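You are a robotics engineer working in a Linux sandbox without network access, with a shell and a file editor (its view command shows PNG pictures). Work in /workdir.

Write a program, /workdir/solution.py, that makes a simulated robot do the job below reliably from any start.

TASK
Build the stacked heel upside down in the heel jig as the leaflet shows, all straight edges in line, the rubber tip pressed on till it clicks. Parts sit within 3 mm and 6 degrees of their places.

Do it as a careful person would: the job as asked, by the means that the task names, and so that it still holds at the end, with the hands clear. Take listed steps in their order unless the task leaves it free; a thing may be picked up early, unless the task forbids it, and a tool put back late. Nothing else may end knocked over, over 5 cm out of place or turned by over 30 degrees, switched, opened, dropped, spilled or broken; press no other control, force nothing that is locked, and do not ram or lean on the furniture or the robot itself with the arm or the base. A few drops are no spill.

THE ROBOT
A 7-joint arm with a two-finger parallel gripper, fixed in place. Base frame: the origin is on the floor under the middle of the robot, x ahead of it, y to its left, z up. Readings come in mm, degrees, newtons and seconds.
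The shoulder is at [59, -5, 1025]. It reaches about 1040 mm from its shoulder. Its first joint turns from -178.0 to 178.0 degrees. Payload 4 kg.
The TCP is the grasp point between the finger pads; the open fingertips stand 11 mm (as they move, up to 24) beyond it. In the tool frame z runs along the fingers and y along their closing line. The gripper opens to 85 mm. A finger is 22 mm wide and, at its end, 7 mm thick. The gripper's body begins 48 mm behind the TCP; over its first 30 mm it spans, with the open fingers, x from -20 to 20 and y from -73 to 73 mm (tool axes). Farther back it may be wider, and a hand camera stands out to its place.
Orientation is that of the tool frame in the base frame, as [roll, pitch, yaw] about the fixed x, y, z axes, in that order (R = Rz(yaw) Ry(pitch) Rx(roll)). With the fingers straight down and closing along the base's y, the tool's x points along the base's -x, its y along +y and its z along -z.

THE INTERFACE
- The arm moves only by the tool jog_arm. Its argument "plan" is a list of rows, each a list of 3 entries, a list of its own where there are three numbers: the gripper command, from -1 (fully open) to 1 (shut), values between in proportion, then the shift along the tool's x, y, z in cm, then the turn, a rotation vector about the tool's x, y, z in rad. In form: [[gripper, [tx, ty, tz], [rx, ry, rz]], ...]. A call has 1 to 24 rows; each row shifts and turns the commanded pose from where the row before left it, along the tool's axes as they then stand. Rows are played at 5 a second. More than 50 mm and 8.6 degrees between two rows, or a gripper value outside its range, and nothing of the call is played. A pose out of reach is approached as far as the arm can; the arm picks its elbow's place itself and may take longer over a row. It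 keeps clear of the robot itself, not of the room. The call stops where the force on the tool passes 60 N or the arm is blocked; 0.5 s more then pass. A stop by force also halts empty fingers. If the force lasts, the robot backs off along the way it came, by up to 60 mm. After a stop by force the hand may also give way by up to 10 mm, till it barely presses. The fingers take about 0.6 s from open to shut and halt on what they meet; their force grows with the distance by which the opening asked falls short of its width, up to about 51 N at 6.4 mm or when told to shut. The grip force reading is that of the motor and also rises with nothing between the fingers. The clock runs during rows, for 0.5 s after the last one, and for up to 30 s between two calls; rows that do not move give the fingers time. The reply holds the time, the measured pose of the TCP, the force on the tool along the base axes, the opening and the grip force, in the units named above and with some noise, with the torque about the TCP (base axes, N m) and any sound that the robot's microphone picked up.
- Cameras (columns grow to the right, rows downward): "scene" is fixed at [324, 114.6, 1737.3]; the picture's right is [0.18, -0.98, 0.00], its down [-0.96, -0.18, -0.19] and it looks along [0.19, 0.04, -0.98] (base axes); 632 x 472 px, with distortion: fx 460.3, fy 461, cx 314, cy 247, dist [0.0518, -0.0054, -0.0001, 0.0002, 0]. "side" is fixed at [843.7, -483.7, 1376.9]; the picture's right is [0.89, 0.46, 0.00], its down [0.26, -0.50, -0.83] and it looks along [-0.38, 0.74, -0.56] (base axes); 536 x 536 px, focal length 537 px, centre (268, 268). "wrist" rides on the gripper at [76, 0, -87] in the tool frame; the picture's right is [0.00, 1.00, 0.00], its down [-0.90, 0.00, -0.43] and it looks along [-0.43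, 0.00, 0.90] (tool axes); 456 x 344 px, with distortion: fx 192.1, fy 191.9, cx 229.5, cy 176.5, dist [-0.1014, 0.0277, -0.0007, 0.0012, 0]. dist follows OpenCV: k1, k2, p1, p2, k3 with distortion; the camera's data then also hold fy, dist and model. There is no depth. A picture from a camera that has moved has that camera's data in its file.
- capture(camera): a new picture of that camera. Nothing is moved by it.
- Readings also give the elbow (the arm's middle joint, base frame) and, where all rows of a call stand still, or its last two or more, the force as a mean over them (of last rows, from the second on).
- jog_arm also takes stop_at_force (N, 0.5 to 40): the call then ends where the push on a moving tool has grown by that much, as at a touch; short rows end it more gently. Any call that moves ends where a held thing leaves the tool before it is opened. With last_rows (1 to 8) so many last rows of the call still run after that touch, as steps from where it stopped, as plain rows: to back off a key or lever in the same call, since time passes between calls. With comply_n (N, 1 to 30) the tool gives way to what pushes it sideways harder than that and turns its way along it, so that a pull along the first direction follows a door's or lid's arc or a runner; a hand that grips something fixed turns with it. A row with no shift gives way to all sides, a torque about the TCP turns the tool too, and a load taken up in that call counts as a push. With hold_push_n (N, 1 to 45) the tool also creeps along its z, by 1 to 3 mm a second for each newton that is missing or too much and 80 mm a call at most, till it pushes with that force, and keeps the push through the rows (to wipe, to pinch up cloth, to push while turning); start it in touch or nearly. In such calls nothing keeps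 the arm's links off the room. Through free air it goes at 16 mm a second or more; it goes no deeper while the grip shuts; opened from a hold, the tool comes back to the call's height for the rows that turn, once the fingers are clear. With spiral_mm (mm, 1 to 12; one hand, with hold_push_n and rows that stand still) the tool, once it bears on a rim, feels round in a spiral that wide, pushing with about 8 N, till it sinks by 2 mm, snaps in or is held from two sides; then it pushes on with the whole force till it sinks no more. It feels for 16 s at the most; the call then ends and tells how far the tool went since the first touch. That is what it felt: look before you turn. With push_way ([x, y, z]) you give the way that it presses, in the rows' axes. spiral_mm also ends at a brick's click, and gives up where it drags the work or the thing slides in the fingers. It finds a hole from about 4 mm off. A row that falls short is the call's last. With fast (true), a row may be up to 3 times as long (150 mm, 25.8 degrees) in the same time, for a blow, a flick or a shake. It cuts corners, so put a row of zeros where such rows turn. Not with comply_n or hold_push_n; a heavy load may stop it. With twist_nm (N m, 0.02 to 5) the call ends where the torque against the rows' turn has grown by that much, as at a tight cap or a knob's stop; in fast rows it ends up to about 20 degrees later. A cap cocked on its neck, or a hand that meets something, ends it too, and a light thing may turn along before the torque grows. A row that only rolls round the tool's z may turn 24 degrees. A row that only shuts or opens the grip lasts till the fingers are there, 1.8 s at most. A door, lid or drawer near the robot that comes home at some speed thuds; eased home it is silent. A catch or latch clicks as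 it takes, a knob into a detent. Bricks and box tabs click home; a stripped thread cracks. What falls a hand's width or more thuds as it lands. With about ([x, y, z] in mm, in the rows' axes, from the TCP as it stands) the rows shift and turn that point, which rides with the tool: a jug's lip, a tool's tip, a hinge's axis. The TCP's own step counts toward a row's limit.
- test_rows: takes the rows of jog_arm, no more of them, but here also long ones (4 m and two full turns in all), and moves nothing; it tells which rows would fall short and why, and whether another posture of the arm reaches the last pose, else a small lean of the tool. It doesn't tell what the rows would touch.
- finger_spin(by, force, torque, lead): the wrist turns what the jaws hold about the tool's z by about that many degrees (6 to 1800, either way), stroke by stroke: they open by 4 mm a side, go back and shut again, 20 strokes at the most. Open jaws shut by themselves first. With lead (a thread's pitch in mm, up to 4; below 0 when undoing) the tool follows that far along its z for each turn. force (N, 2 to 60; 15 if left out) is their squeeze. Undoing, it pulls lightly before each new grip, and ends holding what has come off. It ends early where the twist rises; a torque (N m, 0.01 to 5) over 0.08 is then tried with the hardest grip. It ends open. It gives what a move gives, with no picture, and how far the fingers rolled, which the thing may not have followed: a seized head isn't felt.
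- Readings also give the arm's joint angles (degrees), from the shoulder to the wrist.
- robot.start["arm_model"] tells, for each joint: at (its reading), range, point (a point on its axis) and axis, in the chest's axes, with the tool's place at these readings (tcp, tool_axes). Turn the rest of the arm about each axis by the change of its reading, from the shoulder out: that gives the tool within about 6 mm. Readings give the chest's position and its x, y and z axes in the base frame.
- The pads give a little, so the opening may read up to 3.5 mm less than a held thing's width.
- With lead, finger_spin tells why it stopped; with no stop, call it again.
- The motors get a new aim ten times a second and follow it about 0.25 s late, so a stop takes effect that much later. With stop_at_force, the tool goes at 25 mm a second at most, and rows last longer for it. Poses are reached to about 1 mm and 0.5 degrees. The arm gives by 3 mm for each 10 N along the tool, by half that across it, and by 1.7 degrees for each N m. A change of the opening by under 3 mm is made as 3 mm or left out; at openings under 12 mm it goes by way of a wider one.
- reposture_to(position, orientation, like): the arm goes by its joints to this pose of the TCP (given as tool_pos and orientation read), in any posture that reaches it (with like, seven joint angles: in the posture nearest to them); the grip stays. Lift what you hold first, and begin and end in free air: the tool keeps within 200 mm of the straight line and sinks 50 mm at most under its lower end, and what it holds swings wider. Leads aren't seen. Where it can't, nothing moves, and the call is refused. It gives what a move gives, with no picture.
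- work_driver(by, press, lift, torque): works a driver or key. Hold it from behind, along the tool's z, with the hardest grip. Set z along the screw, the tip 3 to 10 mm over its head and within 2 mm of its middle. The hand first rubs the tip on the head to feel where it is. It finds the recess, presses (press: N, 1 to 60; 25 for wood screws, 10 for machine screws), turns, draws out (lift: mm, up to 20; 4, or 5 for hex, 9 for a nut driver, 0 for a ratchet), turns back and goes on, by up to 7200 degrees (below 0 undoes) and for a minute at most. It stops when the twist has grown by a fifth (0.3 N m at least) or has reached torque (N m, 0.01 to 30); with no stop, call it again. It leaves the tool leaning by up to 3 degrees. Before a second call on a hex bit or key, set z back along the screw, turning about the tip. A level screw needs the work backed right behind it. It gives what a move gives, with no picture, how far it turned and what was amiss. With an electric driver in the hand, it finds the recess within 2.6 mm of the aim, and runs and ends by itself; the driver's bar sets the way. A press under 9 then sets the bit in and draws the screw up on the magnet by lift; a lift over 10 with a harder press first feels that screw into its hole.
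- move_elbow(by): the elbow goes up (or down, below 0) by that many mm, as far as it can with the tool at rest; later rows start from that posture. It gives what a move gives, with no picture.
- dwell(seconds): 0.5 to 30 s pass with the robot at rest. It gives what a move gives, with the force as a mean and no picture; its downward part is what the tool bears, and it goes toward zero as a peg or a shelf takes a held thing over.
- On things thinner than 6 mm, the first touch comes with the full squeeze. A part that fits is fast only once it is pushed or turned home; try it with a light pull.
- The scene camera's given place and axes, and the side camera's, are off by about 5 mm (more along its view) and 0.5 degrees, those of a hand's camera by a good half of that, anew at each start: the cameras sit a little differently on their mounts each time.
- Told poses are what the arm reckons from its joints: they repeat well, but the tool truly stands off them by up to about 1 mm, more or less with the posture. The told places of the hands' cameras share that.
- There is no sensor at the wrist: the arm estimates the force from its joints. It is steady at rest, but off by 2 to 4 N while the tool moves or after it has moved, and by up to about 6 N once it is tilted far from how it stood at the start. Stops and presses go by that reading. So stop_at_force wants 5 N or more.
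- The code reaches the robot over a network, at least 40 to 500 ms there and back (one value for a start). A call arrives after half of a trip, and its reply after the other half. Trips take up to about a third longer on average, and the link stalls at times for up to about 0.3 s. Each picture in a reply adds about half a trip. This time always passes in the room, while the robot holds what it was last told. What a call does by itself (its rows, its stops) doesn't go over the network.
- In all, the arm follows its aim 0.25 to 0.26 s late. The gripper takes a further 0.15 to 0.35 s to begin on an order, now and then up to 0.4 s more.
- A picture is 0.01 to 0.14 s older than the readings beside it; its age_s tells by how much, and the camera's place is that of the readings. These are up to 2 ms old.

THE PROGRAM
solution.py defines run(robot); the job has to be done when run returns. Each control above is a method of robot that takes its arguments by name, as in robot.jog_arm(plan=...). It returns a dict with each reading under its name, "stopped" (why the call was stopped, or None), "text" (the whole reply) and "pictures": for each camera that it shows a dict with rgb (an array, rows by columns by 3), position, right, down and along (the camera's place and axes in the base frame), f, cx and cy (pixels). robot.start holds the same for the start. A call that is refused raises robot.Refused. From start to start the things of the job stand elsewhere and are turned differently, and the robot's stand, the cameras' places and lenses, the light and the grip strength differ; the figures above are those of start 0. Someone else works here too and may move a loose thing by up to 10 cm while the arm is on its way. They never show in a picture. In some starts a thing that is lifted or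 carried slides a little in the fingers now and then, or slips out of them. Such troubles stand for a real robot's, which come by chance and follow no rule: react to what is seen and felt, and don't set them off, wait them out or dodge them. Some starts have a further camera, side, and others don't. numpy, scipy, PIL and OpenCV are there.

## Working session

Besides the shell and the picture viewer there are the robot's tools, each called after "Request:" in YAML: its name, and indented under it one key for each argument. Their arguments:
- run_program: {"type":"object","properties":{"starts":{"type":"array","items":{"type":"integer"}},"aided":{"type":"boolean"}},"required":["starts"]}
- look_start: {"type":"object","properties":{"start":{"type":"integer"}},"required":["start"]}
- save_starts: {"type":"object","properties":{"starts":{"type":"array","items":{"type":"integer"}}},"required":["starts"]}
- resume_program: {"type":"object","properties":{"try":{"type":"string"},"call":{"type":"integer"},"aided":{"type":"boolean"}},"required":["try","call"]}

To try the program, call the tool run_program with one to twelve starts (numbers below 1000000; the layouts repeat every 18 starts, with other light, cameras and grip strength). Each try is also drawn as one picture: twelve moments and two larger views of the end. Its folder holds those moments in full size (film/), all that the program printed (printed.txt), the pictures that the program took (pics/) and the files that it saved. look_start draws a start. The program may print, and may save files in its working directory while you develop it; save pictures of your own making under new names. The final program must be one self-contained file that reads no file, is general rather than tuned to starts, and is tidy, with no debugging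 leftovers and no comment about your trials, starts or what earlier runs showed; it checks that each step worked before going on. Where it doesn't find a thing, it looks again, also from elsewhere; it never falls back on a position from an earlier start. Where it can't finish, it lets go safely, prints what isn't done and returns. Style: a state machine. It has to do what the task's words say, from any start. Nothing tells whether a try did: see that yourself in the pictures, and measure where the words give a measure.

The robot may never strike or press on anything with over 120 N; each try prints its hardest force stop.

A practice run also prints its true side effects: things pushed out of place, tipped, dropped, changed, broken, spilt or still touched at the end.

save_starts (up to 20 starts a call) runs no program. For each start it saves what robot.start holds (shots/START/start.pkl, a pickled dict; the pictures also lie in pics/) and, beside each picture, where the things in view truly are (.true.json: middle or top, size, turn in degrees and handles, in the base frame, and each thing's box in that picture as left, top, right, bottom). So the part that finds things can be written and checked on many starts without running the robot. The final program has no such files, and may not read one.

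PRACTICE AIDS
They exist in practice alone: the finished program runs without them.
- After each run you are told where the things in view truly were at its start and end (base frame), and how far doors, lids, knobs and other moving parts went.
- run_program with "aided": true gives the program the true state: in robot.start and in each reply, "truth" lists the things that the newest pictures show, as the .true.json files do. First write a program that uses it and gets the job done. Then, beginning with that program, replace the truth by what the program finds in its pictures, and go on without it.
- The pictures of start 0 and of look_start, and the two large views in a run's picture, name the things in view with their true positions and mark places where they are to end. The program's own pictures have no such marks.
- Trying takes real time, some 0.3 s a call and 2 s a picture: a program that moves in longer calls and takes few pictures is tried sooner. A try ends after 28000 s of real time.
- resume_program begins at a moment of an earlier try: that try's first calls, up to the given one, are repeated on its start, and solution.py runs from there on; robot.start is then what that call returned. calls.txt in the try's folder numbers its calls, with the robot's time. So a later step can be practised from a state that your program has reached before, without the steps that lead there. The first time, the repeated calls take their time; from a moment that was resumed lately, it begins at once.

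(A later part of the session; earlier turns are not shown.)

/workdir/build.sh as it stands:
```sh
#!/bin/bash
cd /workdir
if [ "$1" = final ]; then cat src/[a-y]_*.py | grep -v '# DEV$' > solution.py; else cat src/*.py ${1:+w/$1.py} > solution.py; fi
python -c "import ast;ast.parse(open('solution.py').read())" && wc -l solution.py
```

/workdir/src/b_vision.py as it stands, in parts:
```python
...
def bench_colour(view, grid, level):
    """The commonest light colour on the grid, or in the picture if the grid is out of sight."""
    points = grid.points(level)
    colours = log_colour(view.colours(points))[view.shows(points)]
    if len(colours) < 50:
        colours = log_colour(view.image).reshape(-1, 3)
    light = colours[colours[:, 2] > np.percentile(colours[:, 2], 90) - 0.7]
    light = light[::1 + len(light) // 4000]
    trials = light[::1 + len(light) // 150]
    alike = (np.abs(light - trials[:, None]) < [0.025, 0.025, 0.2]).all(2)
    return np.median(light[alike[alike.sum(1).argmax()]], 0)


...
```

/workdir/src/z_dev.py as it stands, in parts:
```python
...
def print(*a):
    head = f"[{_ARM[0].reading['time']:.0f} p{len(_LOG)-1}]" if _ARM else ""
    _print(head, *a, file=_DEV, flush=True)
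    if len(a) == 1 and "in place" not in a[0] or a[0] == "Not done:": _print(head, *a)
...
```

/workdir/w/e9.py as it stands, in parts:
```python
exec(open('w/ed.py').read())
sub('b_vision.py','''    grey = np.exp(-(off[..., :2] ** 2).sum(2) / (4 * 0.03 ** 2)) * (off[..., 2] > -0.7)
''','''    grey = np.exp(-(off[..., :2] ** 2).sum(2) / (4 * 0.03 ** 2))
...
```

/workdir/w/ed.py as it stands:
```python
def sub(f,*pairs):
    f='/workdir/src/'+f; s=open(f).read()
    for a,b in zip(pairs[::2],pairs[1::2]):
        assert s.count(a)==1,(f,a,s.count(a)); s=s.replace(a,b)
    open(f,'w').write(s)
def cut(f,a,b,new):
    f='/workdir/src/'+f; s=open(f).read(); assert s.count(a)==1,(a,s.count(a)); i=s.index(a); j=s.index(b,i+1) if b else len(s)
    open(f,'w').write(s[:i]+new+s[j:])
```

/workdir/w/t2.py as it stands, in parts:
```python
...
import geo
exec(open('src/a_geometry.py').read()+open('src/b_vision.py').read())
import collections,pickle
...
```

```bash
cd /workdir && cat > w/p.py <<'E'
exec(open('w/ed.py').read())
s=open('src/b_vision.py').read()
if not s.startswith('\n'): open('src/b_vision.py','w').write('\n\n'+s)
sub('b_vision.py','trials = light[::1 + len(light) // 150]','candidates = light[::1 + len(light) // 150]','light - trials[:, None]','light - candidates[:, None]')
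E
python w/p.py && ./build.sh final && awk 'length>100' solution.py; grep -n -B3 -A1 '^# ---' solution.py | grep -c . ; python - <<'E'
import ast
t=ast.parse(open('/workdir/solution.py').read())
for f in ast.walk(t):
    if isinstance(f,ast.FunctionDef):
        st={n.id for n in ast.walk(f) if isinstance(n,ast.Name) and isinstance(n.ctx,ast.Store)}
        ld={n.id for n in ast.walk(f) if isinstance(n,ast.Name) and isinstance(n.ctx,ast.Load)}
        if st-ld-{'_'}: print(f.name,st-ld)
E
grep -n "print(" solution.py; md5sum solution.py; cp solution.py w/final_v1.py
```

```text
1876 solution.py
59
1648:                print("The rubber tip lies with its holes up and is turned over.")
1733:        print(f"The {part.name} is in place.")
1753:            print(f"The rubber tip stands {proud:.1f} mm proud and is taken off again.")
1757:        print("The rubber tip has clicked home." if arm.clicked
1858:                print(f"While clearing away: {trouble}.")
1860:            print("Not done:", ", ".join(part.name for part in self.to_build))
1862:            print("The heel is built.")
1873:            print(f"{state.name}: {trouble}.")
a96a248dc1d68c36630753e30e2e964b  solution.py
```

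Request:
run_program:
  starts: [144,145,146,147,148,149,150,151,152,153,154,155]

```text
start 144: the program ran to its end; ended at 544 s after 358 calls; force stops 0; side effects: none; picture: runs/032_start144/film.png
truly, at the start (base frame, mm): heel seat middle [362.0, 278.0, 769.0], turned -5.0 degrees; heel lift middle [770.0, 224.0, 744.0], turned 130.0 degrees; heel lift middle [448.0, 182.0, 744.0], turned 66.0 degrees; heel lift middle [539.0, 138.0, 744.0], turned 128.0 degrees; heel lift middle [581.0, 49.0, 744.0], turned 113.0 degrees; heel lift middle [665.0, 123.0, 744.0], turned -148.0 degrees; rubber heel tip middle [741.0, 82.0, 745.0], turned 45.0 degrees
truly, at the end (base frame, mm): heel seat middle [621.0, 224.0, 781.0], turned -45.0 degrees; heel lift middle [620.0, 224.0, 770.0], turned -45.0 degrees; heel lift middle [619.0, 223.0, 778.0], turned -45.0 degrees; heel lift middle [618.0, 222.0, 786.0], turned -45.0 degrees; heel lift middle [617.0, 221.0, 794.0], turned -45.0 degrees; heel lift middle [617.0, 221.0, 802.0], turned -45.0 degrees; rubber heel tip middle [616.0, 220.0, 812.0], turned -46.0 degrees
PLACE: the part slipped out of the fingers.
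The heel seat is in place.
The brown lift is in place.
The cream lift is in place.
The red lift is in place.
The tan lift is in place.
The blue lift is in place.
The rubber tip has clicked home.
The heel is built.

start 145: the program ran to its end; ended at 617 s after 442 calls; force stops 0; side effects: none; picture: runs/032_start145/film.png
truly, at the start (base frame, mm): heel seat middle [797.0, 255.0, 769.0], turned 125.0 degrees; heel lift middle [725.0, 174.0, 744.0], turned 85.0 degrees; heel lift middle [509.0, 303.0, 744.0], turned 141.0 degrees; heel lift middle [629.0, 418.0, 744.0], turned 88.0 degrees; heel lift middle [455.0, 371.0, 744.0], turned -84.0 degrees; heel lift middle [505.0, 193.0, 744.0], turned 82.0 degrees; rubber heel tip middle [642.0, 103.0, 745.0], turned -173.0 degrees
truly, at the end (base frame, mm): heel seat middle [620.0, 295.0, 781.0], turned -45.0 degrees; heel lift middle [620.0, 295.0, 770.0], turned -45.0 degrees; heel lift middle [619.0, 294.0, 778.0], turned -45.0 degrees; heel lift middle [618.0, 293.0, 786.0], turned -46.0 degrees; heel lift middle [617.0, 292.0, 794.0], turned -46.0 degrees; heel lift middle [616.0, 291.0, 802.0], turned -46.0 degrees; rubber heel tip middle [616.0, 291.0, 812.0], turned -46.0 degrees
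PLACE: the part slipped out of the fingers.
PLACE: the part slipped out of the fingers.
The heel seat is in place.
The brown lift is in place.
PICK: the fingers did not come down beside the cream lift.
The cream lift is in place.
The red lift is in place.
The tan lift is in place.
The blue lift is in place.
The rubber tip has clicked home.
The heel is built.

start 146: the program ran to its end; ended at 484 s after 288 calls; force stops 0; side effects: none; picture: runs/032_start146/film.png
truly, at the start (base frame, mm): heel seat middle [387.0, 451.0, 769.0], turned -159.0 degrees; heel lift middle [462.0, 238.0, 744.0], turned -140.0 degrees; heel lift middle [470.0, 530.0, 744.0], turned -12.0 degrees; heel lift middle [644.0, 188.0, 744.0], turned 174.0 degrees; heel lift middle [386.0, 318.0, 744.0], turned 161.0 degrees; heel lift middle [560.0, 126.0, 744.0], turned 127.0 degrees; rubber heel tip middle [711.0, 66.0, 745.0], turned -115.0 degrees; letter t type middle [240.0, 552.0, 752.0], turned -35.0 degrees; letter a type middle [198.0, 594.0, 752.0], turned 135.0 degrees; letter s type middle [283.0, 594.0, 752.0], turned -40.0 degrees; letter u type middle [240.0, 636.0, 752.0], turned -130.0 degrees; letter r type middle [325.0, 636.0, 752.0], turned 131.0 degrees; letter e type middle [283.0, 679.0, 752.0], turned 45.0 degrees
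truly, at the end (base frame, mm): heel seat middle [550.0, 366.0, 781.0], turned -45.0 degrees; heel lift middle [549.0, 365.0, 770.0], turned -45.0 degrees; heel lift middle [549.0, 364.0, 778.0], turned -45.0 degrees; heel lift middle [547.0, 363.0, 786.0], turned -45.0 degrees; heel lift middle [546.0, 363.0, 794.0], turned -45.0 degrees; heel lift middle [546.0, 363.0, 802.0], turned -45.0 degrees; rubber heel tip middle [545.0, 361.0, 812.0], turned -45.0 degrees
The heel seat is in place.
The brown lift is in place.
The cream lift is in place.
The red lift is in place.
The tan lift is in place.
The blue lift is in place.
The rubber tip has clicked home.
The heel is built.

start 147: the program ran to its end; ended at 367 s after 282 calls; force stops 0; side effects: none; picture: runs/032_start147/film.png
truly, at the start (base frame, mm): heel seat middle [391.0, 396.0, 769.0], turned -102.0 degrees; heel lift middle [576.0, 329.0, 744.0], turned 132.0 degrees; heel lift middle [215.0, 354.0, 744.0], turned 48.0 degrees; heel lift middle [428.0, 129.0, 744.0], turned -94.0 degrees; heel lift middle [376.0, 262.0, 744.0], turned -59.0 degrees; heel lift middle [542.0, 138.0, 744.0], turned -30.0 degrees; rubber heel tip middle [701.0, 57.0, 745.0], turned -48.0 degrees; letter t type middle [205.0, 446.0, 752.0], turned -35.0 degrees; letter a type middle [163.0, 488.0, 752.0], turned 135.0 degrees; letter s type middle [247.0, 488.0, 752.0], turned -40.0 degrees; letter u type middle [205.0, 530.0, 752.0], turned -130.0 degrees; letter r type middle [290.0, 530.0, 752.0], turned 131.0 degrees; letter e type middle [247.0, 573.0, 752.0], turned 45.0 degrees; thumb nut middle [304.0, 601.0, 747.0], turned -135.0 degrees; type chase middle [79.0, 659.0, 760.0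], turned -45.0 degrees; locking bar middle [168.0, 748.0, 744.0], turned -45.0 degrees
truly, at the end (base frame, mm): heel seat middle [514.0, 260.0, 781.0], turned -45.0 degrees; heel lift middle [514.0, 259.0, 770.0], turned -45.0 degrees; heel lift middle [513.0, 258.0, 778.0], turned -45.0 degrees; heel lift middle [512.0, 258.0, 786.0], turned -45.0 degrees; heel lift middle [512.0, 257.0, 794.0], turned -45.0 degrees; heel lift middle [511.0, 257.0, 802.0], turned -45.0 degrees; rubber heel tip middle [510.0, 255.0, 812.0], turned -45.0 degrees
The heel seat is in place.
The brown lift is in place.
The cream lift is in place.
The red lift is in place.
The tan lift is in place.
The blue lift is in place.
The rubber tip has clicked home.
The heel is built.

start 148: the program ran to its end; ended at 483 s after 327 calls; force stops 0; side effects: none; picture: runs/032_start148/film.png
truly, at the start (base frame, mm): heel seat middle [512.0, 155.0, 769.0], turned -42.0 degrees; heel lift middle [632.0, 365.0, 744.0], turned 47.0 degrees; heel lift middle [394.0, 350.0, 744.0], turned 29.0 degrees; heel lift middle [743.0, 20.0, 744.0], turned 164.0 degrees; heel lift middle [482.0, 251.0, 744.0], turned -106.0 degrees; heel lift middle [737.0, 251.0, 744.0], turned 137.0 degrees; rubber heel tip middle [835.0, 203.0, 745.0], turned 26.0 degrees; letter t type middle [276.0, 445.0, 752.0], turned -35.0 degrees; letter a type middle [233.0, 488.0, 752.0], turned 135.0 degrees; letter s type middle [318.0, 488.0, 752.0], turned -40.0 degrees; letter u type middle [276.0, 530.0, 752.0], turned -130.0 degrees; letter r type middle [361.0, 530.0, 752.0], turned 131.0 degrees; letter e type middle [318.0, 573.0, 752.0], turned 45.0 degrees; thumb nut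 middle [375.0, 601.0, 747.0], turned -135.0 degrees; type chase middle [150.0, 659.0, 760.0], turned -45.0 degrees; locking bar middle [239.0, 748.0, 744.0], turned -45.0 degrees
truly, at the end (base frame, mm): heel seat middle [585.0, 260.0, 781.0], turned -45.0 degrees; heel lift middle [584.0, 259.0, 770.0], turned -46.0 degrees; heel lift middle [584.0, 258.0, 778.0], turned -46.0 degrees; heel lift middle [583.0, 258.0, 786.0], turned -44.0 degrees; heel lift middle [582.0, 257.0, 794.0], turned -45.0 degrees; heel lift middle [582.0, 256.0, 802.0], turned -45.0 degrees; rubber heel tip middle [581.0, 255.0, 812.0], turned -45.0 degrees
The heel seat is in place.
The brown lift is in place.
The cream lift is in place.
The red lift is in place.
The tan lift is in place.
The blue lift is in place.
The rubber tip has clicked home.
The heel is built.

start 149: the program ran to its end; ended at 398 s after 293 calls; force stops 0; side effects: none; picture: runs/032_start149/film.png
truly, at the start (base frame, mm): heel seat middle [490.0, 355.0, 769.0], turned -52.0 degrees; heel lift middle [706.0, 7.0, 744.0], turned 141.0 degrees; heel lift middle [355.0, 145.0, 744.0], turned 73.0 degrees; heel lift middle [578.0, 220.0, 744.0], turned -179.0 degrees; heel lift middle [295.0, 385.0, 744.0], turned -135.0 degrees; heel lift middle [401.0, 404.0, 744.0], turned 138.0 degrees; rubber heel tip middle [515.0, 69.0, 745.0], turned -102.0 degrees; leaflet middle [646.0, 438.0, 873.0], turned -49.0 degrees; letter r type middle [254.0, 495.0, 752.0], turned 131.0 degrees; letter s type middle [212.0, 453.0, 752.0], turned -40.0 degrees; letter t type middle [170.0, 410.0, 752.0], turned -35.0 degrees; thumb nut middle [269.0, 566.0, 747.0], turned -135.0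 degrees; letter e type middle [212.0, 537.0, 752.0], turned 45.0 degrees; letter u type middle [170.0, 495.0, 752.0], turned -130.0 degrees
truly, at the end (base frame, mm): heel seat middle [479.0, 224.0, 781.0], turned -45.0 degrees; heel lift middle [478.0, 224.0, 770.0], turned -45.0 degrees; heel lift middle [478.0, 223.0, 778.0], turned -45.0 degrees; heel lift middle [477.0, 222.0, 786.0], turned -45.0 degrees; heel lift middle [476.0, 222.0, 794.0], turned -45.0 degrees; heel lift middle [475.0, 221.0, 802.0], turned -45.0 degrees; rubber heel tip middle [475.0, 220.0, 812.0], turned -44.0 degrees
The heel seat is in place.
The brown lift is in place.
The cream lift is in place.
The red lift is in place.
The tan lift is in place.
The blue lift is in place.
The rubber tip has clicked home.
The heel is built.

start 150: the program ran to its end; ended at 486 s after 323 calls; force stops 0; side effects: none; picture: runs/032_start150/film.png
truly, at the start (base frame, mm): heel seat middle [426.0, 173.0, 769.0], turned 125.0 degrees; heel lift middle [744.0, 149.0, 744.0], turned -172.0 degrees; heel lift middle [527.0, 361.0, 744.0], turned -160.0 degrees; heel lift middle [585.0, 133.0, 744.0], turned -29.0 degrees; heel lift middle [288.0, 396.0, 744.0], turned 168.0 degrees; heel lift middle [413.0, 416.0, 744.0], turned 6.0 degrees; rubber heel tip middle [619.0, 272.0, 745.0], turned 134.0 degrees; letter t type middle [205.0, 446.0, 752.0], turned -35.0 degrees; letter s type middle [247.0, 488.0, 752.0], turned -40.0 degrees; letter r type middle [290.0, 530.0, 752.0], turned 131.0 degrees; letter a type middle [163.0, 488.0, 752.0], turned 135.0 degrees; letter u type middle [205.0, 530.0, 752.0], turned -130.0 degrees; letter e type middle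 [247.0, 573.0, 752.0], turned 45.0 degrees; thumb nut middle [304.0, 601.0, 747.0], turned -135.0 degrees; leaflet middle [674.0, 444.0, 873.0], turned -45.0 degrees
truly, at the end (base frame, mm): heel seat middle [514.0, 260.0, 781.0], turned -45.0 degrees; heel lift middle [513.0, 259.0, 770.0], turned -45.0 degrees; heel lift middle [513.0, 258.0, 778.0], turned -46.0 degrees; heel lift middle [512.0, 257.0, 786.0], turned -45.0 degrees; heel lift middle [512.0, 256.0, 794.0], turned -44.0 degrees; heel lift middle [511.0, 256.0, 802.0], turned -48.0 degrees; rubber heel tip middle [510.0, 255.0, 812.0], turned -45.0 degrees
The heel seat is in place.
The brown lift is in place.
PICK: the fingers did not come down beside the cream lift.
The cream lift is in place.
The red lift is in place.
The tan lift is in place.
The blue lift is in place.
The rubber tip has clicked home.
The heel is built.

start 151: the program ran to its end; ended at 430 s after 315 calls; force stops 0; side effects: none; picture: runs/032_start151/film.png
truly, at the start (base frame, mm): heel seat middle [586.0, 308.0, 769.0], turned -4.0 degrees; heel lift middle [460.0, 292.0, 744.0], turned -52.0 degrees; heel lift middle [445.0, 154.0, 744.0], turned -42.0 degrees; heel lift middle [723.0, 9.0, 744.0], turned -30.0 degrees; heel lift middle [426.0, 457.0, 744.0], turned 126.0 degrees; heel lift middle [595.0, -27.0, 744.0], turned 160.0 degrees; rubber heel tip middle [621.0, 91.0, 745.0], turned -15.0 degrees
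truly, at the end (base frame, mm): heel seat middle [550.0, 224.0, 781.0], turned -45.0 degrees; heel lift middle [550.0, 223.0, 770.0], turned -46.0 degrees; heel lift middle [549.0, 222.0, 778.0], turned -44.0 degrees; heel lift middle [548.0, 222.0, 786.0], turned -45.0 degrees; heel lift middle [547.0, 220.0, 794.0], turned -45.0 degrees; heel lift middle [546.0, 220.0, 802.0], turned -42.0 degrees; rubber heel tip middle [546.0, 220.0, 812.0], turned -45.0 degrees
The heel seat is in place.
The brown lift is in place.
The cream lift is in place.
The red lift is in place.
The tan lift is in place.
The blue lift is in place.
The rubber tip has clicked home.
The heel is built.

start 152: the program ran to its end; ended at 425 s after 306 calls; force stops 0; side effects: none; picture: runs/032_start152/film.png
truly, at the start (base frame, mm): heel seat middle [411.0, 305.0, 769.0], turned 8.0 degrees; heel lift middle [627.0, 343.0, 744.0], turned -149.0 degrees; heel lift middle [463.0, 496.0, 744.0], turned -134.0 degrees; heel lift middle [715.0, 215.0, 744.0], turned 118.0 degrees; heel lift middle [348.0, 239.0, 744.0], turned -41.0 degrees; heel lift middle [552.0, 91.0, 744.0], turned -126.0 degrees; rubber heel tip middle [676.0, 35.0, 745.0], turned -139.0 degrees; letter a type middle [233.0, 488.0, 752.0], turned 135.0 degrees; letter t type middle [276.0, 446.0, 752.0], turned -35.0 degrees; letter u type middle [276.0, 530.0, 752.0], turned -130.0 degrees; letter s type middle [318.0, 488.0, 752.0], turned -40.0 degrees; letter e type middle [318.0, 573.0, 752.0], turned 45.0 degrees; letter r type middle [361.0, 530.0, 752.0], turned 131.0 degrees; type chase middle [150.0, 659.0, 760.0], turned -45.0 degrees; thumb nut middle [375.0, 601.0,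 747.0], turned -135.0 degrees
truly, at the end (base frame, mm): heel seat middle [585.0, 260.0, 781.0], turned -45.0 degrees; heel lift middle [585.0, 259.0, 770.0], turned -45.0 degrees; heel lift middle [584.0, 259.0, 778.0], turned -45.0 degrees; heel lift middle [583.0, 258.0, 786.0], turned -45.0 degrees; heel lift middle [582.0, 257.0, 794.0], turned -45.0 degrees; heel lift middle [582.0, 256.0, 802.0], turned -45.0 degrees; rubber heel tip middle [581.0, 255.0, 812.0], turned -46.0 degrees
The heel seat is in place.
The brown lift is in place.
The cream lift is in place.
The red lift is in place.
The tan lift is in place.
The blue lift is in place.
The rubber tip has clicked home.
The heel is built.

start 153: the program ran to its end; ended at 486 s after 342 calls; force stops 0; side effects: none; picture: runs/032_start153/film.png
truly, at the start (base frame, mm): heel seat middle [155.0, 442.0, 769.0], turned -145.0 degrees; heel lift middle [174.0, 326.0, 744.0], turned 85.0 degrees; heel lift middle [472.0, 415.0, 744.0], turned -41.0 degrees; heel lift middle [293.0, 131.0, 744.0], turned -129.0 degrees; heel lift middle [410.0, 140.0, 744.0], turned -115.0 degrees; heel lift middle [681.0, 148.0, 744.0], turned 7.0 degrees; rubber heel tip middle [526.0, 231.0, 745.0], turned -26.0 degrees; leaflet middle [617.0, 476.0, 873.0], turned -45.0 degrees
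truly, at the end (base frame, mm): heel seat middle [408.0, 295.0, 781.0], turned -45.0 degrees; heel lift middle [408.0, 295.0, 770.0], turned -45.0 degrees; heel lift middle [407.0, 294.0, 778.0], turned -45.0 degrees; heel lift middle [406.0, 294.0, 786.0], turned -45.0 degrees; heel lift middle [406.0, 292.0, 794.0], turned -45.0 degrees; heel lift middle [405.0, 292.0, 802.0], turned -45.0 degrees; rubber heel tip middle [404.0, 291.0, 812.0], turned -45.0 degrees
The heel seat is in place.
The brown lift is in place.
The cream lift is in place.
The red lift is in place.
The tan lift is in place.
The blue lift is in place.
The rubber tip has clicked home.
The heel is built.

start 154: the program ran to its end; ended at 545 s after 411 calls; force stops 0; side effects: none; picture: runs/032_start154/film.png
truly, at the start (base frame, mm): heel seat middle [346.0, 353.0, 769.0], turned 142.0 degrees; heel lift middle [544.0, 501.0, 744.0], turned -102.0 degrees; heel lift middle [592.0, 428.0, 744.0], turned -37.0 degrees; heel lift middle [675.0, 374.0, 744.0], turned 27.0 degrees; heel lift middle [245.0, 477.0, 744.0], turned 47.0 degrees; heel lift middle [559.0, 201.0, 744.0], turned -133.0 degrees; rubber heel tip middle [778.0, 178.0, 745.0], turned 172.0 degrees
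truly, at the end (base frame, mm): heel seat middle [550.0, 366.0, 781.0], turned -45.0 degrees; heel lift middle [549.0, 365.0, 770.0], turned -45.0 degrees; heel lift middle [548.0, 365.0, 778.0], turned -45.0 degrees; heel lift middle [548.0, 364.0, 786.0], turned -45.0 degrees; heel lift middle [547.0, 363.0, 794.0], turned -45.0 degrees; heel lift middle [546.0, 363.0, 802.0], turned -44.0 degrees; rubber heel tip middle [545.0, 361.0, 812.0], turned -44.0 degrees
The heel seat is in place.
The brown lift is in place.
The cream lift is in place.
The red lift is in place.
PICK: the tan lift is no longer between the fingers.
PLACE: the part slipped out of the fingers.
The tan lift is in place.
The blue lift is in place.
The rubber tip has clicked home.
The heel is built.

start 155: the program ran to its end; ended at 476 s after 342 calls; force stops 0; side effects: none; picture: runs/032_start155/film.png
truly, at the start (base frame, mm): heel seat middle [453.0, 496.0, 769.0], turned -35.0 degrees; heel lift middle [560.0, 55.0, 744.0], turned -98.0 degrees; heel lift middle [357.0, 240.0, 744.0], turned 7.0 degrees; heel lift middle [871.0, 10.0, 744.0], turned -59.0 degrees; heel lift middle [678.0, 233.0, 744.0], turned 105.0 degrees; heel lift middle [484.0, 336.0, 744.0], turned -159.0 degrees; rubber heel tip middle [674.0, -100.0, 745.0], turned -145.0 degrees
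truly, at the end (base frame, mm): heel seat middle [550.0, 224.0, 781.0], turned -45.0 degrees; heel lift middle [549.0, 224.0, 770.0], turned -45.0 degrees; heel lift middle [548.0, 223.0, 778.0], turned -45.0 degrees; heel lift middle [547.0, 222.0, 786.0], turned -45.0 degrees; heel lift middle [547.0, 221.0, 794.0], turned -45.0 degrees; heel lift middle [546.0, 220.0, 802.0], turned -45.0 degrees; rubber heel tip middle [545.0, 220.0, 812.0], turned -46.0 degrees
The heel seat is in place.
PICK: the brown lift is no longer between the fingers.
The brown lift is in place.
The cream lift is in place.
The red lift is in place.
The tan lift is in place.
The blue lift is in place.
The rubber tip has clicked home.
The heel is built.
```

Request:
run_program:
  starts: [156,157,158,159,160,161,162,163,164,165,166,167]

```text
start 156: the program ran to its end; ended at 518 s after 342 calls; force stops 0; side effects: none; picture: runs/033_start156/film.png
truly, at the start (base frame, mm): heel seat middle [594.0, 144.0, 769.0], turned 170.0 degrees; heel lift middle [505.0, 102.0, 744.0], turned -60.0 degrees; heel lift middle [466.0, 405.0, 744.0], turned 62.0 degrees; heel lift middle [449.0, 200.0, 744.0], turned -131.0 degrees; heel lift middle [288.0, 333.0, 744.0], turned 96.0 degrees; heel lift middle [785.0, 243.0, 744.0], turned -10.0 degrees; rubber heel tip middle [699.0, 6.0, 745.0], turned 156.0 degrees; letter t type middle [205.0, 446.0, 752.0], turned -35.0 degrees; letter a type middle [163.0, 488.0, 752.0], turned 135.0 degrees; letter s type middle [247.0, 488.0, 752.0], turned -40.0 degrees; letter u type middle [205.0, 530.0, 752.0], turned -130.0 degrees; letter r type middle [290.0, 530.0, 752.0], turned 131.0 degrees; letter e type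 middle [247.0, 573.0, 752.0], turned 45.0 degrees; thumb nut middle [304.0, 601.0, 747.0], turned -135.0 degrees; type chase middle [79.0, 659.0, 760.0], turned -45.0 degrees; locking bar middle [168.0, 748.0, 744.0], turned -45.0 degrees
truly, at the end (base frame, mm): heel seat middle [514.0, 260.0, 781.0], turned -45.0 degrees; heel lift middle [514.0, 259.0, 770.0], turned -45.0 degrees; heel lift middle [513.0, 259.0, 778.0], turned -45.0 degrees; heel lift middle [512.0, 258.0, 786.0], turned -45.0 degrees; heel lift middle [511.0, 257.0, 794.0], turned -47.0 degrees; heel lift middle [511.0, 256.0, 802.0], turned -43.0 degrees; rubber heel tip middle [510.0, 256.0, 812.0], turned -46.0 degrees
The heel seat is in place.
PICK: the brown lift is no longer between the fingers.
The brown lift is in place.
The cream lift is in place.
The red lift is in place.
The tan lift is in place.
The blue lift is in place.
The rubber tip has clicked home.
The heel is built.

start 157: the program ran to its end; ended at 497 s after 360 calls; force stops 0; side effects: none; picture: runs/033_start157/film.png
truly, at the start (base frame, mm): heel seat middle [768.0, 280.0, 769.0], turned -139.0 degrees; heel lift middle [634.0, 62.0, 744.0], turned -156.0 degrees; heel lift middle [431.0, 310.0, 744.0], turned -88.0 degrees; heel lift middle [911.0, 154.0, 744.0], turned 103.0 degrees; heel lift middle [571.0, 445.0, 744.0], turned -4.0 degrees; heel lift middle [583.0, 154.0, 744.0], turned -64.0 degrees; rubber heel tip middle [513.0, 234.0, 745.0], turned 140.0 degrees
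truly, at the end (base frame, mm): heel seat middle [656.0, 259.0, 781.0], turned -45.0 degrees; heel lift middle [656.0, 259.0, 770.0], turned -45.0 degrees; heel lift middle [655.0, 258.0, 778.0], turned -45.0 degrees; heel lift middle [654.0, 258.0, 786.0], turned -45.0 degrees; heel lift middle [653.0, 257.0, 794.0], turned -45.0 degrees; heel lift middle [652.0, 256.0, 802.0], turned -45.0 degrees; rubber heel tip middle [652.0, 255.0, 812.0], turned -45.0 degrees
The heel seat is in place.
The brown lift is in place.
The cream lift is in place.
The red lift is in place.
The tan lift is in place.
The blue lift is in place.
PICK: the rubber tip is no longer between the fingers.
The rubber tip has clicked home.
The heel is built.

start 158: the program ran to its end; ended at 385 s after 281 calls; force stops 0; side effects: none; picture: runs/033_start158/film.png
truly, at the start (base frame, mm): heel seat middle [400.0, 365.0, 769.0], turned 103.0 degrees; heel lift middle [610.0, 101.0, 744.0], turned -79.0 degrees; heel lift middle [578.0, 323.0, 744.0], turned 179.0 degrees; heel lift middle [418.0, 191.0, 744.0], turned -44.0 degrees; heel lift middle [323.0, 289.0, 744.0], turned 45.0 degrees; heel lift middle [647.0, 224.0, 744.0], turned 81.0 degrees; rubber heel tip middle [510.0, 24.0, 745.0], turned 129.0 degrees
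truly, at the end (base frame, mm): heel seat middle [514.0, 260.0, 781.0], turned -45.0 degrees; heel lift middle [514.0, 259.0, 770.0], turned -45.0 degrees; heel lift middle [513.0, 258.0, 778.0], turned -45.0 degrees; heel lift middle [512.0, 258.0, 786.0], turned -45.0 degrees; heel lift middle [512.0, 257.0, 794.0], turned -45.0 degrees; heel lift middle [510.0, 256.0, 802.0], turned -45.0 degrees; rubber heel tip middle [510.0, 255.0, 812.0], turned -45.0 degrees
The heel seat is in place.
The brown lift is in place.
The cream lift is in place.
The red lift is in place.
The tan lift is in place.
The blue lift is in place.
The rubber tip has clicked home.
The heel is built.

start 159: the program ran to its end; ended at 419 s after 287 calls; force stops 0; side effects: none; picture: runs/033_start159/film.png
truly, at the start (base frame, mm): heel seat middle [465.0, 214.0, 769.0], turned 139.0 degrees; heel lift middle [714.0, 182.0, 744.0], turned 0.0 degrees; heel lift middle [350.0, 264.0, 744.0], turned 135.0 degrees; heel lift middle [704.0, -60.0, 744.0], turned -122.0 degrees; heel lift middle [436.0, 371.0, 744.0], turned -28.0 degrees; heel lift middle [521.0, 161.0, 744.0], turned -56.0 degrees; rubber heel tip middle [570.0, 39.0, 745.0], turned 160.0 degrees; letter a type middle [233.0, 488.0, 752.0], turned 135.0 degrees; letter t type middle [276.0, 445.0, 752.0], turned -35.0 degrees; letter u type middle [276.0, 530.0, 752.0], turned -130.0 degrees; letter s type middle [318.0, 488.0, 752.0], turned -40.0 degrees; letter e type middle [318.0, 573.0, 752.0], turned 45.0 degrees; letter r type middle [361.0, 530.0, 752.0], turned 131.0 degrees; thumb nut middle [375.0, 601.0, 747.0], turned -135.0 degrees; type chase middle [150.0, 659.0, 760.0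], turned -45.0 degrees
truly, at the end (base frame, mm): heel seat middle [585.0, 259.0, 781.0], turned -45.0 degrees; heel lift middle [585.0, 259.0, 770.0], turned -45.0 degrees; heel lift middle [584.0, 258.0, 778.0], turned -46.0 degrees; heel lift middle [583.0, 258.0, 786.0], turned -45.0 degrees; heel lift middle [583.0, 257.0, 794.0], turned -46.0 degrees; heel lift middle [582.0, 256.0, 802.0], turned -45.0 degrees; rubber heel tip middle [581.0, 255.0, 812.0], turned -46.0 degrees
The heel seat is in place.
The brown lift is in place.
The cream lift is in place.
The red lift is in place.
The tan lift is in place.
The blue lift is in place.
The rubber tip has clicked home.
The heel is built.

start 160: the program ran to its end; ended at 531 s after 349 calls; force stops 0; side effects: none; picture: runs/033_start160/film.png
truly, at the start (base frame, mm): heel seat middle [405.0, 592.0, 769.0], turned -88.0 degrees; heel lift middle [670.0, 106.0, 744.0], turned -135.0 degrees; heel lift middle [473.0, 402.0, 744.0], turned 132.0 degrees; heel lift middle [601.0, 202.0, 744.0], turned -129.0 degrees; heel lift middle [353.0, 243.0, 744.0], turned 48.0 degrees; heel lift middle [561.0, 72.0, 744.0], turned -137.0 degrees; rubber heel tip middle [636.0, 19.0, 745.0], turned -7.0 degrees; letter t type middle [170.0, 481.0, 752.0], turned -35.0 degrees; letter s type middle [212.0, 523.0, 752.0], turned -40.0 degrees; letter a type middle [127.0, 523.0, 752.0], turned 135.0 degrees; letter u type middle [170.0, 566.0, 752.0], turned -130.0 degrees; letter r type middle [254.0, 566.0, 752.0], turned 131.0 degrees; letter e type middle [212.0, 608.0, 752.0], turned 45.0 degrees; thumb nut middle [269.0, 636.0, 747.0], turned -135.0 degrees
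truly, at the end (base frame, mm): heel seat middle [479.0, 295.0, 781.0], turned -45.0 degrees; heel lift middle [479.0, 295.0, 770.0], turned -45.0 degrees; heel lift middle [478.0, 294.0, 778.0], turned -45.0 degrees; heel lift middle [476.0, 293.0, 786.0], turned -45.0 degrees; heel lift middle [476.0, 293.0, 794.0], turned -45.0 degrees; heel lift middle [476.0, 292.0, 802.0], turned -45.0 degrees; rubber heel tip middle [475.0, 291.0, 812.0], turned -46.0 degrees
The heel seat is in place.
The brown lift is in place.
PICK: the cream lift is no longer between the fingers.
The cream lift is in place.
The red lift is in place.
The tan lift is in place.
The blue lift is in place.
The rubber tip has clicked home.
The heel is built.

start 161: the program ran to its end; ended at 406 s after 303 calls; force stops 0; side effects: none; picture: runs/033_start161/film.png
truly, at the start (base frame, mm): heel seat middle [431.0, 329.0, 769.0], turned -39.0 degrees; heel lift middle [750.0, 31.0, 744.0], turned -106.0 degrees; heel lift middle [310.0, 434.0, 744.0], turned 7.0 degrees; heel lift middle [759.0, 257.0, 744.0], turned -72.0 degrees; heel lift middle [494.0, 261.0, 744.0], turned -180.0 degrees; heel lift middle [647.0, 315.0, 744.0], turned -172.0 degrees; rubber heel tip middle [594.0, 156.0, 745.0], turned -169.0 degrees; letter t type middle [240.0, 552.0, 752.0], turned -35.0 degrees; letter a type middle [198.0, 594.0, 752.0], turned 135.0 degrees; letter s type middle [283.0, 594.0, 752.0], turned -40.0 degrees; letter u type middle [240.0, 636.0, 752.0], turned -130.0 degrees; letter r type middle [325.0, 636.0, 752.0], turned 131.0 degrees; letter e type middle [283.0, 679.0, 752.0], turned 45.0 degrees; thumb nut middle [339.0, 707.0, 747.0],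 turned -135.0 degrees
truly, at the end (base frame, mm): heel seat middle [550.0, 366.0, 781.0], turned -45.0 degrees; heel lift middle [550.0, 365.0, 770.0], turned -45.0 degrees; heel lift middle [549.0, 364.0, 778.0], turned -45.0 degrees; heel lift middle [548.0, 363.0, 786.0], turned -45.0 degrees; heel lift middle [547.0, 363.0, 794.0], turned -45.0 degrees; heel lift middle [546.0, 362.0, 802.0], turned -46.0 degrees; rubber heel tip middle [545.0, 361.0, 812.0], turned -45.0 degrees
The heel seat is in place.
The brown lift is in place.
The cream lift is in place.
The red lift is in place.
The tan lift is in place.
The blue lift is in place.
The rubber tip has clicked home.
The heel is built.

start 162: the program ran to its end; ended at 495 s after 324 calls; force stops 0; side effects: none; picture: runs/033_start162/film.png
truly, at the start (base frame, mm): heel seat middle [362.0, 278.0, 769.0], turned -5.0 degrees; heel lift middle [770.0, 224.0, 744.0], turned 130.0 degrees; heel lift middle [448.0, 183.0, 744.0], turned 66.0 degrees; heel lift middle [539.0, 138.0, 744.0], turned 128.0 degrees; heel lift middle [581.0, 49.0, 744.0], turned 113.0 degrees; heel lift middle [665.0, 123.0, 744.0], turned -148.0 degrees; rubber heel tip middle [741.0, 82.0, 745.0], turned 45.0 degrees
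truly, at the end (base frame, mm): heel seat middle [621.0, 224.0, 781.0], turned -45.0 degrees; heel lift middle [619.0, 223.0, 770.0], turned -45.0 degrees; heel lift middle [619.0, 222.0, 778.0], turned -45.0 degrees; heel lift middle [618.0, 221.0, 786.0], turned -45.0 degrees; heel lift middle [617.0, 221.0, 794.0], turned -45.0 degrees; heel lift middle [616.0, 220.0, 802.0], turned -45.0 degrees; rubber heel tip middle [616.0, 220.0, 812.0], turned -45.0 degrees
The heel seat is in place.
The brown lift is in place.
The cream lift is in place.
The red lift is in place.
The tan lift is in place.
The blue lift is in place.
The rubber tip has clicked home.
The heel is built.

start 163: the program ran to its end; ended at 527 s after 390 calls; force stops 0; side effects: none; picture: runs/033_start163/film.png
truly, at the start (base frame, mm): heel seat middle [797.0, 255.0, 769.0], turned 125.0 degrees; heel lift middle [725.0, 174.0, 744.0], turned 85.0 degrees; heel lift middle [509.0, 303.0, 744.0], turned 141.0 degrees; heel lift middle [629.0, 418.0, 744.0], turned 88.0 degrees; heel lift middle [455.0, 371.0, 744.0], turned -84.0 degrees; heel lift middle [505.0, 193.0, 744.0], turned 82.0 degrees; rubber heel tip middle [642.0, 103.0, 745.0], turned -173.0 degrees; letter t type middle [311.0, 481.0, 752.0], turned -35.0 degrees; letter s type middle [353.0, 523.0, 752.0], turned -40.0 degrees; leaflet middle [788.0, 480.0, 873.0], turned -45.0 degrees; letter r type middle [396.0, 566.0, 752.0], turned 131.0 degrees; letter a type middle [269.0, 523.0, 752.0], turned 135.0 degrees; letter u type middle [311.0, 566.0, 752.0], turned -130.0 degrees; letter e type middle [353.0, 608.0, 752.0], turned 45.0 degrees; thumb nut middle [410.0, 636.0, 747.0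], turned -135.0 degrees
truly, at the end (base frame, mm): heel seat middle [620.0, 295.0, 781.0], turned -45.0 degrees; heel lift middle [620.0, 294.0, 770.0], turned -45.0 degrees; heel lift middle [620.0, 294.0, 778.0], turned -45.0 degrees; heel lift middle [618.0, 293.0, 786.0], turned -45.0 degrees; heel lift middle [618.0, 292.0, 794.0], turned -45.0 degrees; heel lift middle [617.0, 291.0, 802.0], turned -45.0 degrees; rubber heel tip middle [616.0, 291.0, 812.0], turned -45.0 degrees
The heel seat is in place.
PLACE: the part slipped out of the fingers.
The brown lift is in place.
The cream lift is in place.
The red lift is in place.
The tan lift is in place.
The blue lift is in place.
The rubber tip has clicked home.
The heel is built.

start 164: the program ran to its end; ended at 404 s after 282 calls; force stops 0; side effects: none; picture: runs/033_start164/film.png
truly, at the start (base frame, mm): heel seat middle [387.0, 451.0, 769.0], turned -159.0 degrees; heel lift middle [462.0, 238.0, 744.0], turned -140.0 degrees; heel lift middle [469.0, 530.0, 744.0], turned -12.0 degrees; heel lift middle [644.0, 189.0, 744.0], turned 174.0 degrees; heel lift middle [386.0, 318.0, 744.0], turned 161.0 degrees; heel lift middle [560.0, 126.0, 744.0], turned 127.0 degrees; rubber heel tip middle [711.0, 66.0, 745.0], turned -115.0 degrees; letter t type middle [240.0, 552.0, 752.0], turned -35.0 degrees; letter s type middle [283.0, 594.0, 752.0], turned -40.0 degrees; letter a type middle [198.0, 594.0, 752.0], turned 135.0 degrees; letter u type middle [240.0, 636.0, 752.0], turned -130.0 degrees; letter r type middle [325.0, 636.0, 752.0], turned 131.0 degrees; letter e type middle [283.0, 679.0, 752.0], turned 45.0 degrees
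truly, at the end (base frame, mm): heel seat middle [549.0, 366.0, 781.0], turned -46.0 degrees; heel lift middle [549.0, 366.0, 770.0], turned -46.0 degrees; heel lift middle [549.0, 365.0, 778.0], turned -46.0 degrees; heel lift middle [547.0, 364.0, 786.0], turned -46.0 degrees; heel lift middle [546.0, 363.0, 794.0], turned -46.0 degrees; heel lift middle [545.0, 363.0, 802.0], turned -45.0 degrees; rubber heel tip middle [545.0, 362.0, 812.0], turned -46.0 degrees
The heel seat is in place.
The brown lift is in place.
The cream lift is in place.
The red lift is in place.
The tan lift is in place.
The blue lift is in place.
The rubber tip has clicked home.
The heel is built.

start 165: the program ran to its end; ended at 432 s after 282 calls; force stops 0; side effects: none; picture: runs/033_start165/film.png
truly, at the start (base frame, mm): heel seat middle [391.0, 396.0, 769.0], turned -102.0 degrees; heel lift middle [576.0, 329.0, 744.0], turned 132.0 degrees; heel lift middle [215.0, 354.0, 744.0], turned 48.0 degrees; heel lift middle [428.0, 129.0, 744.0], turned -94.0 degrees; heel lift middle [376.0, 262.0, 744.0], turned -59.0 degrees; heel lift middle [542.0, 138.0, 744.0], turned -30.0 degrees; rubber heel tip middle [701.0, 57.0, 745.0], turned -48.0 degrees
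truly, at the end (base frame, mm): heel seat middle [514.0, 260.0, 781.0], turned -45.0 degrees; heel lift middle [514.0, 260.0, 770.0], turned -45.0 degrees; heel lift middle [513.0, 258.0, 778.0], turned -45.0 degrees; heel lift middle [512.0, 258.0, 786.0], turned -45.0 degrees; heel lift middle [512.0, 257.0, 794.0], turned -45.0 degrees; heel lift middle [511.0, 256.0, 802.0], turned -45.0 degrees; rubber heel tip middle [510.0, 255.0, 812.0], turned -45.0 degrees
The heel seat is in place.
The brown lift is in place.
The cream lift is in place.
The red lift is in place.
The tan lift is in place.
The blue lift is in place.
The rubber tip has clicked home.
The heel is built.

start 166: the program ran to its end; ended at 575 s after 378 calls; force stops 0; side effects: none; picture: runs/033_start166/film.png
truly, at the start (base frame, mm): heel seat middle [512.0, 155.0, 769.0], turned -42.0 degrees; heel lift middle [632.0, 365.0, 744.0], turned 47.0 degrees; heel lift middle [394.0, 350.0, 744.0], turned 29.0 degrees; heel lift middle [743.0, 21.0, 744.0], turned 164.0 degrees; heel lift middle [482.0, 251.0, 744.0], turned -106.0 degrees; heel lift middle [737.0, 251.0, 744.0], turned 137.0 degrees; rubber heel tip middle [835.0, 204.0, 745.0], turned 26.0 degrees
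truly, at the end (base frame, mm): heel seat middle [585.0, 260.0, 781.0], turned -45.0 degrees; heel lift middle [584.0, 259.0, 770.0], turned -45.0 degrees; heel lift middle [583.0, 259.0, 778.0], turned -46.0 degrees; heel lift middle [583.0, 258.0, 786.0], turned -45.0 degrees; heel lift middle [582.0, 257.0, 794.0], turned -44.0 degrees; heel lift middle [581.0, 257.0, 802.0], turned -45.0 degrees; rubber heel tip middle [581.0, 256.0, 812.0], turned -45.0 degrees
The heel seat is in place.
The brown lift is in place.
The cream lift is in place.
PICK: the fingers did not come down beside the red lift.
The red lift is in place.
The tan lift is in place.
The blue lift is in place.
PLACE: the part slipped out of the fingers.
The rubber tip has clicked home.
The heel is built.

start 167: the program ran to its end; ended at 472 s after 354 calls; force stops 0; side effects: none; picture: runs/033_start167/film.png
truly, at the start (base frame, mm): heel seat middle [490.0, 355.0, 769.0], turned -52.0 degrees; heel lift middle [706.0, 6.0, 744.0], turned 141.0 degrees; heel lift middle [355.0, 145.0, 744.0], turned 73.0 degrees; heel lift middle [578.0, 220.0, 744.0], turned -179.0 degrees; heel lift middle [295.0, 385.0, 744.0], turned -135.0 degrees; heel lift middle [401.0, 404.0, 744.0], turned 138.0 degrees; rubber heel tip middle [515.0, 69.0, 745.0], turned -102.0 degrees; letter s type middle [212.0, 453.0, 752.0], turned -40.0 degrees; letter t type middle [170.0, 410.0, 752.0], turned -35.0 degrees; letter r type middle [255.0, 495.0, 752.0], turned 131.0 degrees; letter u type middle [170.0, 495.0, 752.0], turned -130.0 degrees; letter a type middle [127.0, 453.0, 752.0], turned 135.0 degrees; letter e type middle [212.0, 537.0, 752.0], turned 45.0 degrees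; thumb nut middle [269.0, 566.0, 747.0], turned -135.0 degrees; type chase middle [44.0, 624.0, 760.0], turned -45.0 degrees; locking bar middle [133.0, 713.0, 744.0], turned -45.0 degrees
truly, at the end (base frame, mm): heel seat middle [479.0, 224.0, 781.0], turned -45.0 degrees; heel lift middle [479.0, 223.0, 770.0], turned -46.0 degrees; heel lift middle [478.0, 223.0, 778.0], turned -45.0 degrees; heel lift middle [477.0, 222.0, 786.0], turned -45.0 degrees; heel lift middle [477.0, 221.0, 794.0], turned -45.0 degrees; heel lift middle [476.0, 221.0, 802.0], turned -45.0 degrees; rubber heel tip middle [475.0, 220.0, 812.0], turned -45.0 degrees
The heel seat is in place.
The brown lift is in place.
The cream lift is in place.
The red lift is in place.
The tan lift is in place.
The blue lift is in place.
The rubber tip has clicked home.
The heel is built.
```

View /workdir/runs/033_start166/film.png

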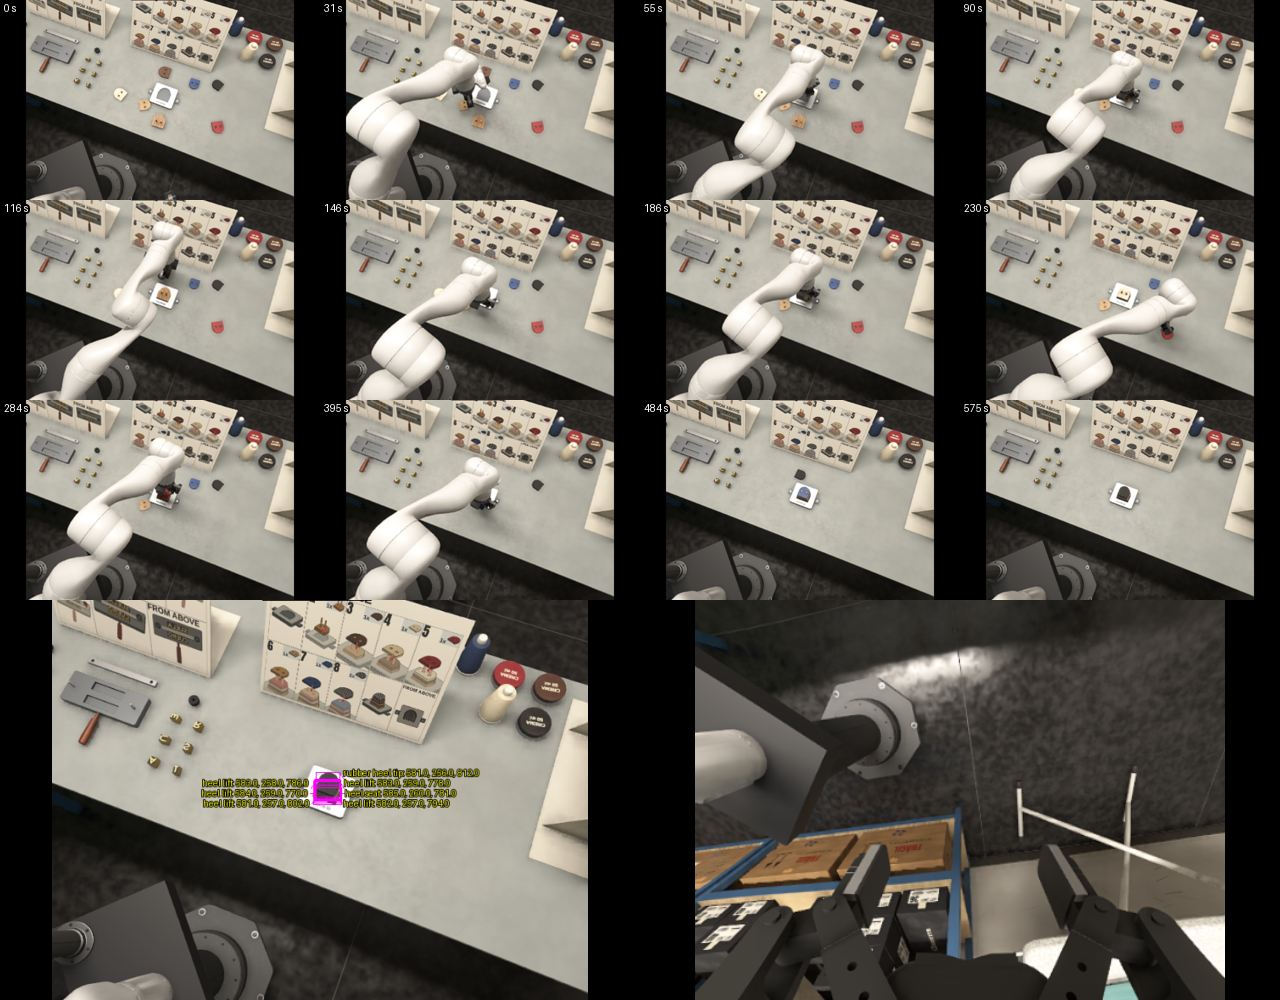

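```bash
cd /workdir; md5sum solution.py runs/033_start166/solution.py runs/032_start144/solution.py; for k in "slipped" "no longer between" "did not come down" "clicked home" "heel is built"; do echo "$k: $(cat runs/03[23]_*/printed.txt | grep -c "$k") in $(grep -l "$k" runs/03[23]_*/printed.txt | wc -l) tries"; done; grep -il "pop" runs/03[23]_*/calls.txt; head -3 runs/033_start166/calls.txt; ls runs/033_start166 runs/033_start166/film
```

```text
a96a248dc1d68c36630753e30e2e964b  solution.py
a96a248dc1d68c36630753e30e2e964b  runs/033_start166/solution.py
a96a248dc1d68c36630753e30e2e964b  runs/032_start144/solution.py
slipped: 6 in 5 tries
no longer between: 5 in 5 tries
did not come down: 3 in 3 tries
clicked home: 24 in 24 tries
heel is built: 24 in 24 tries
1 2.0 s jog_arm
2 3.3 s dwell
3 3.6 s capture
runs/033_start166:
calls.txt
film
film.png
pics
printed.txt
solution.py

runs/033_start166/film:
00_0s.png
01_31s.png
02_55s.png
03_90s.png
04_116s.png
05_146s.png
06_186s.png
07_230s.png
08_284s.png
09_395s.png
10_484s.png
11_575s.png
```

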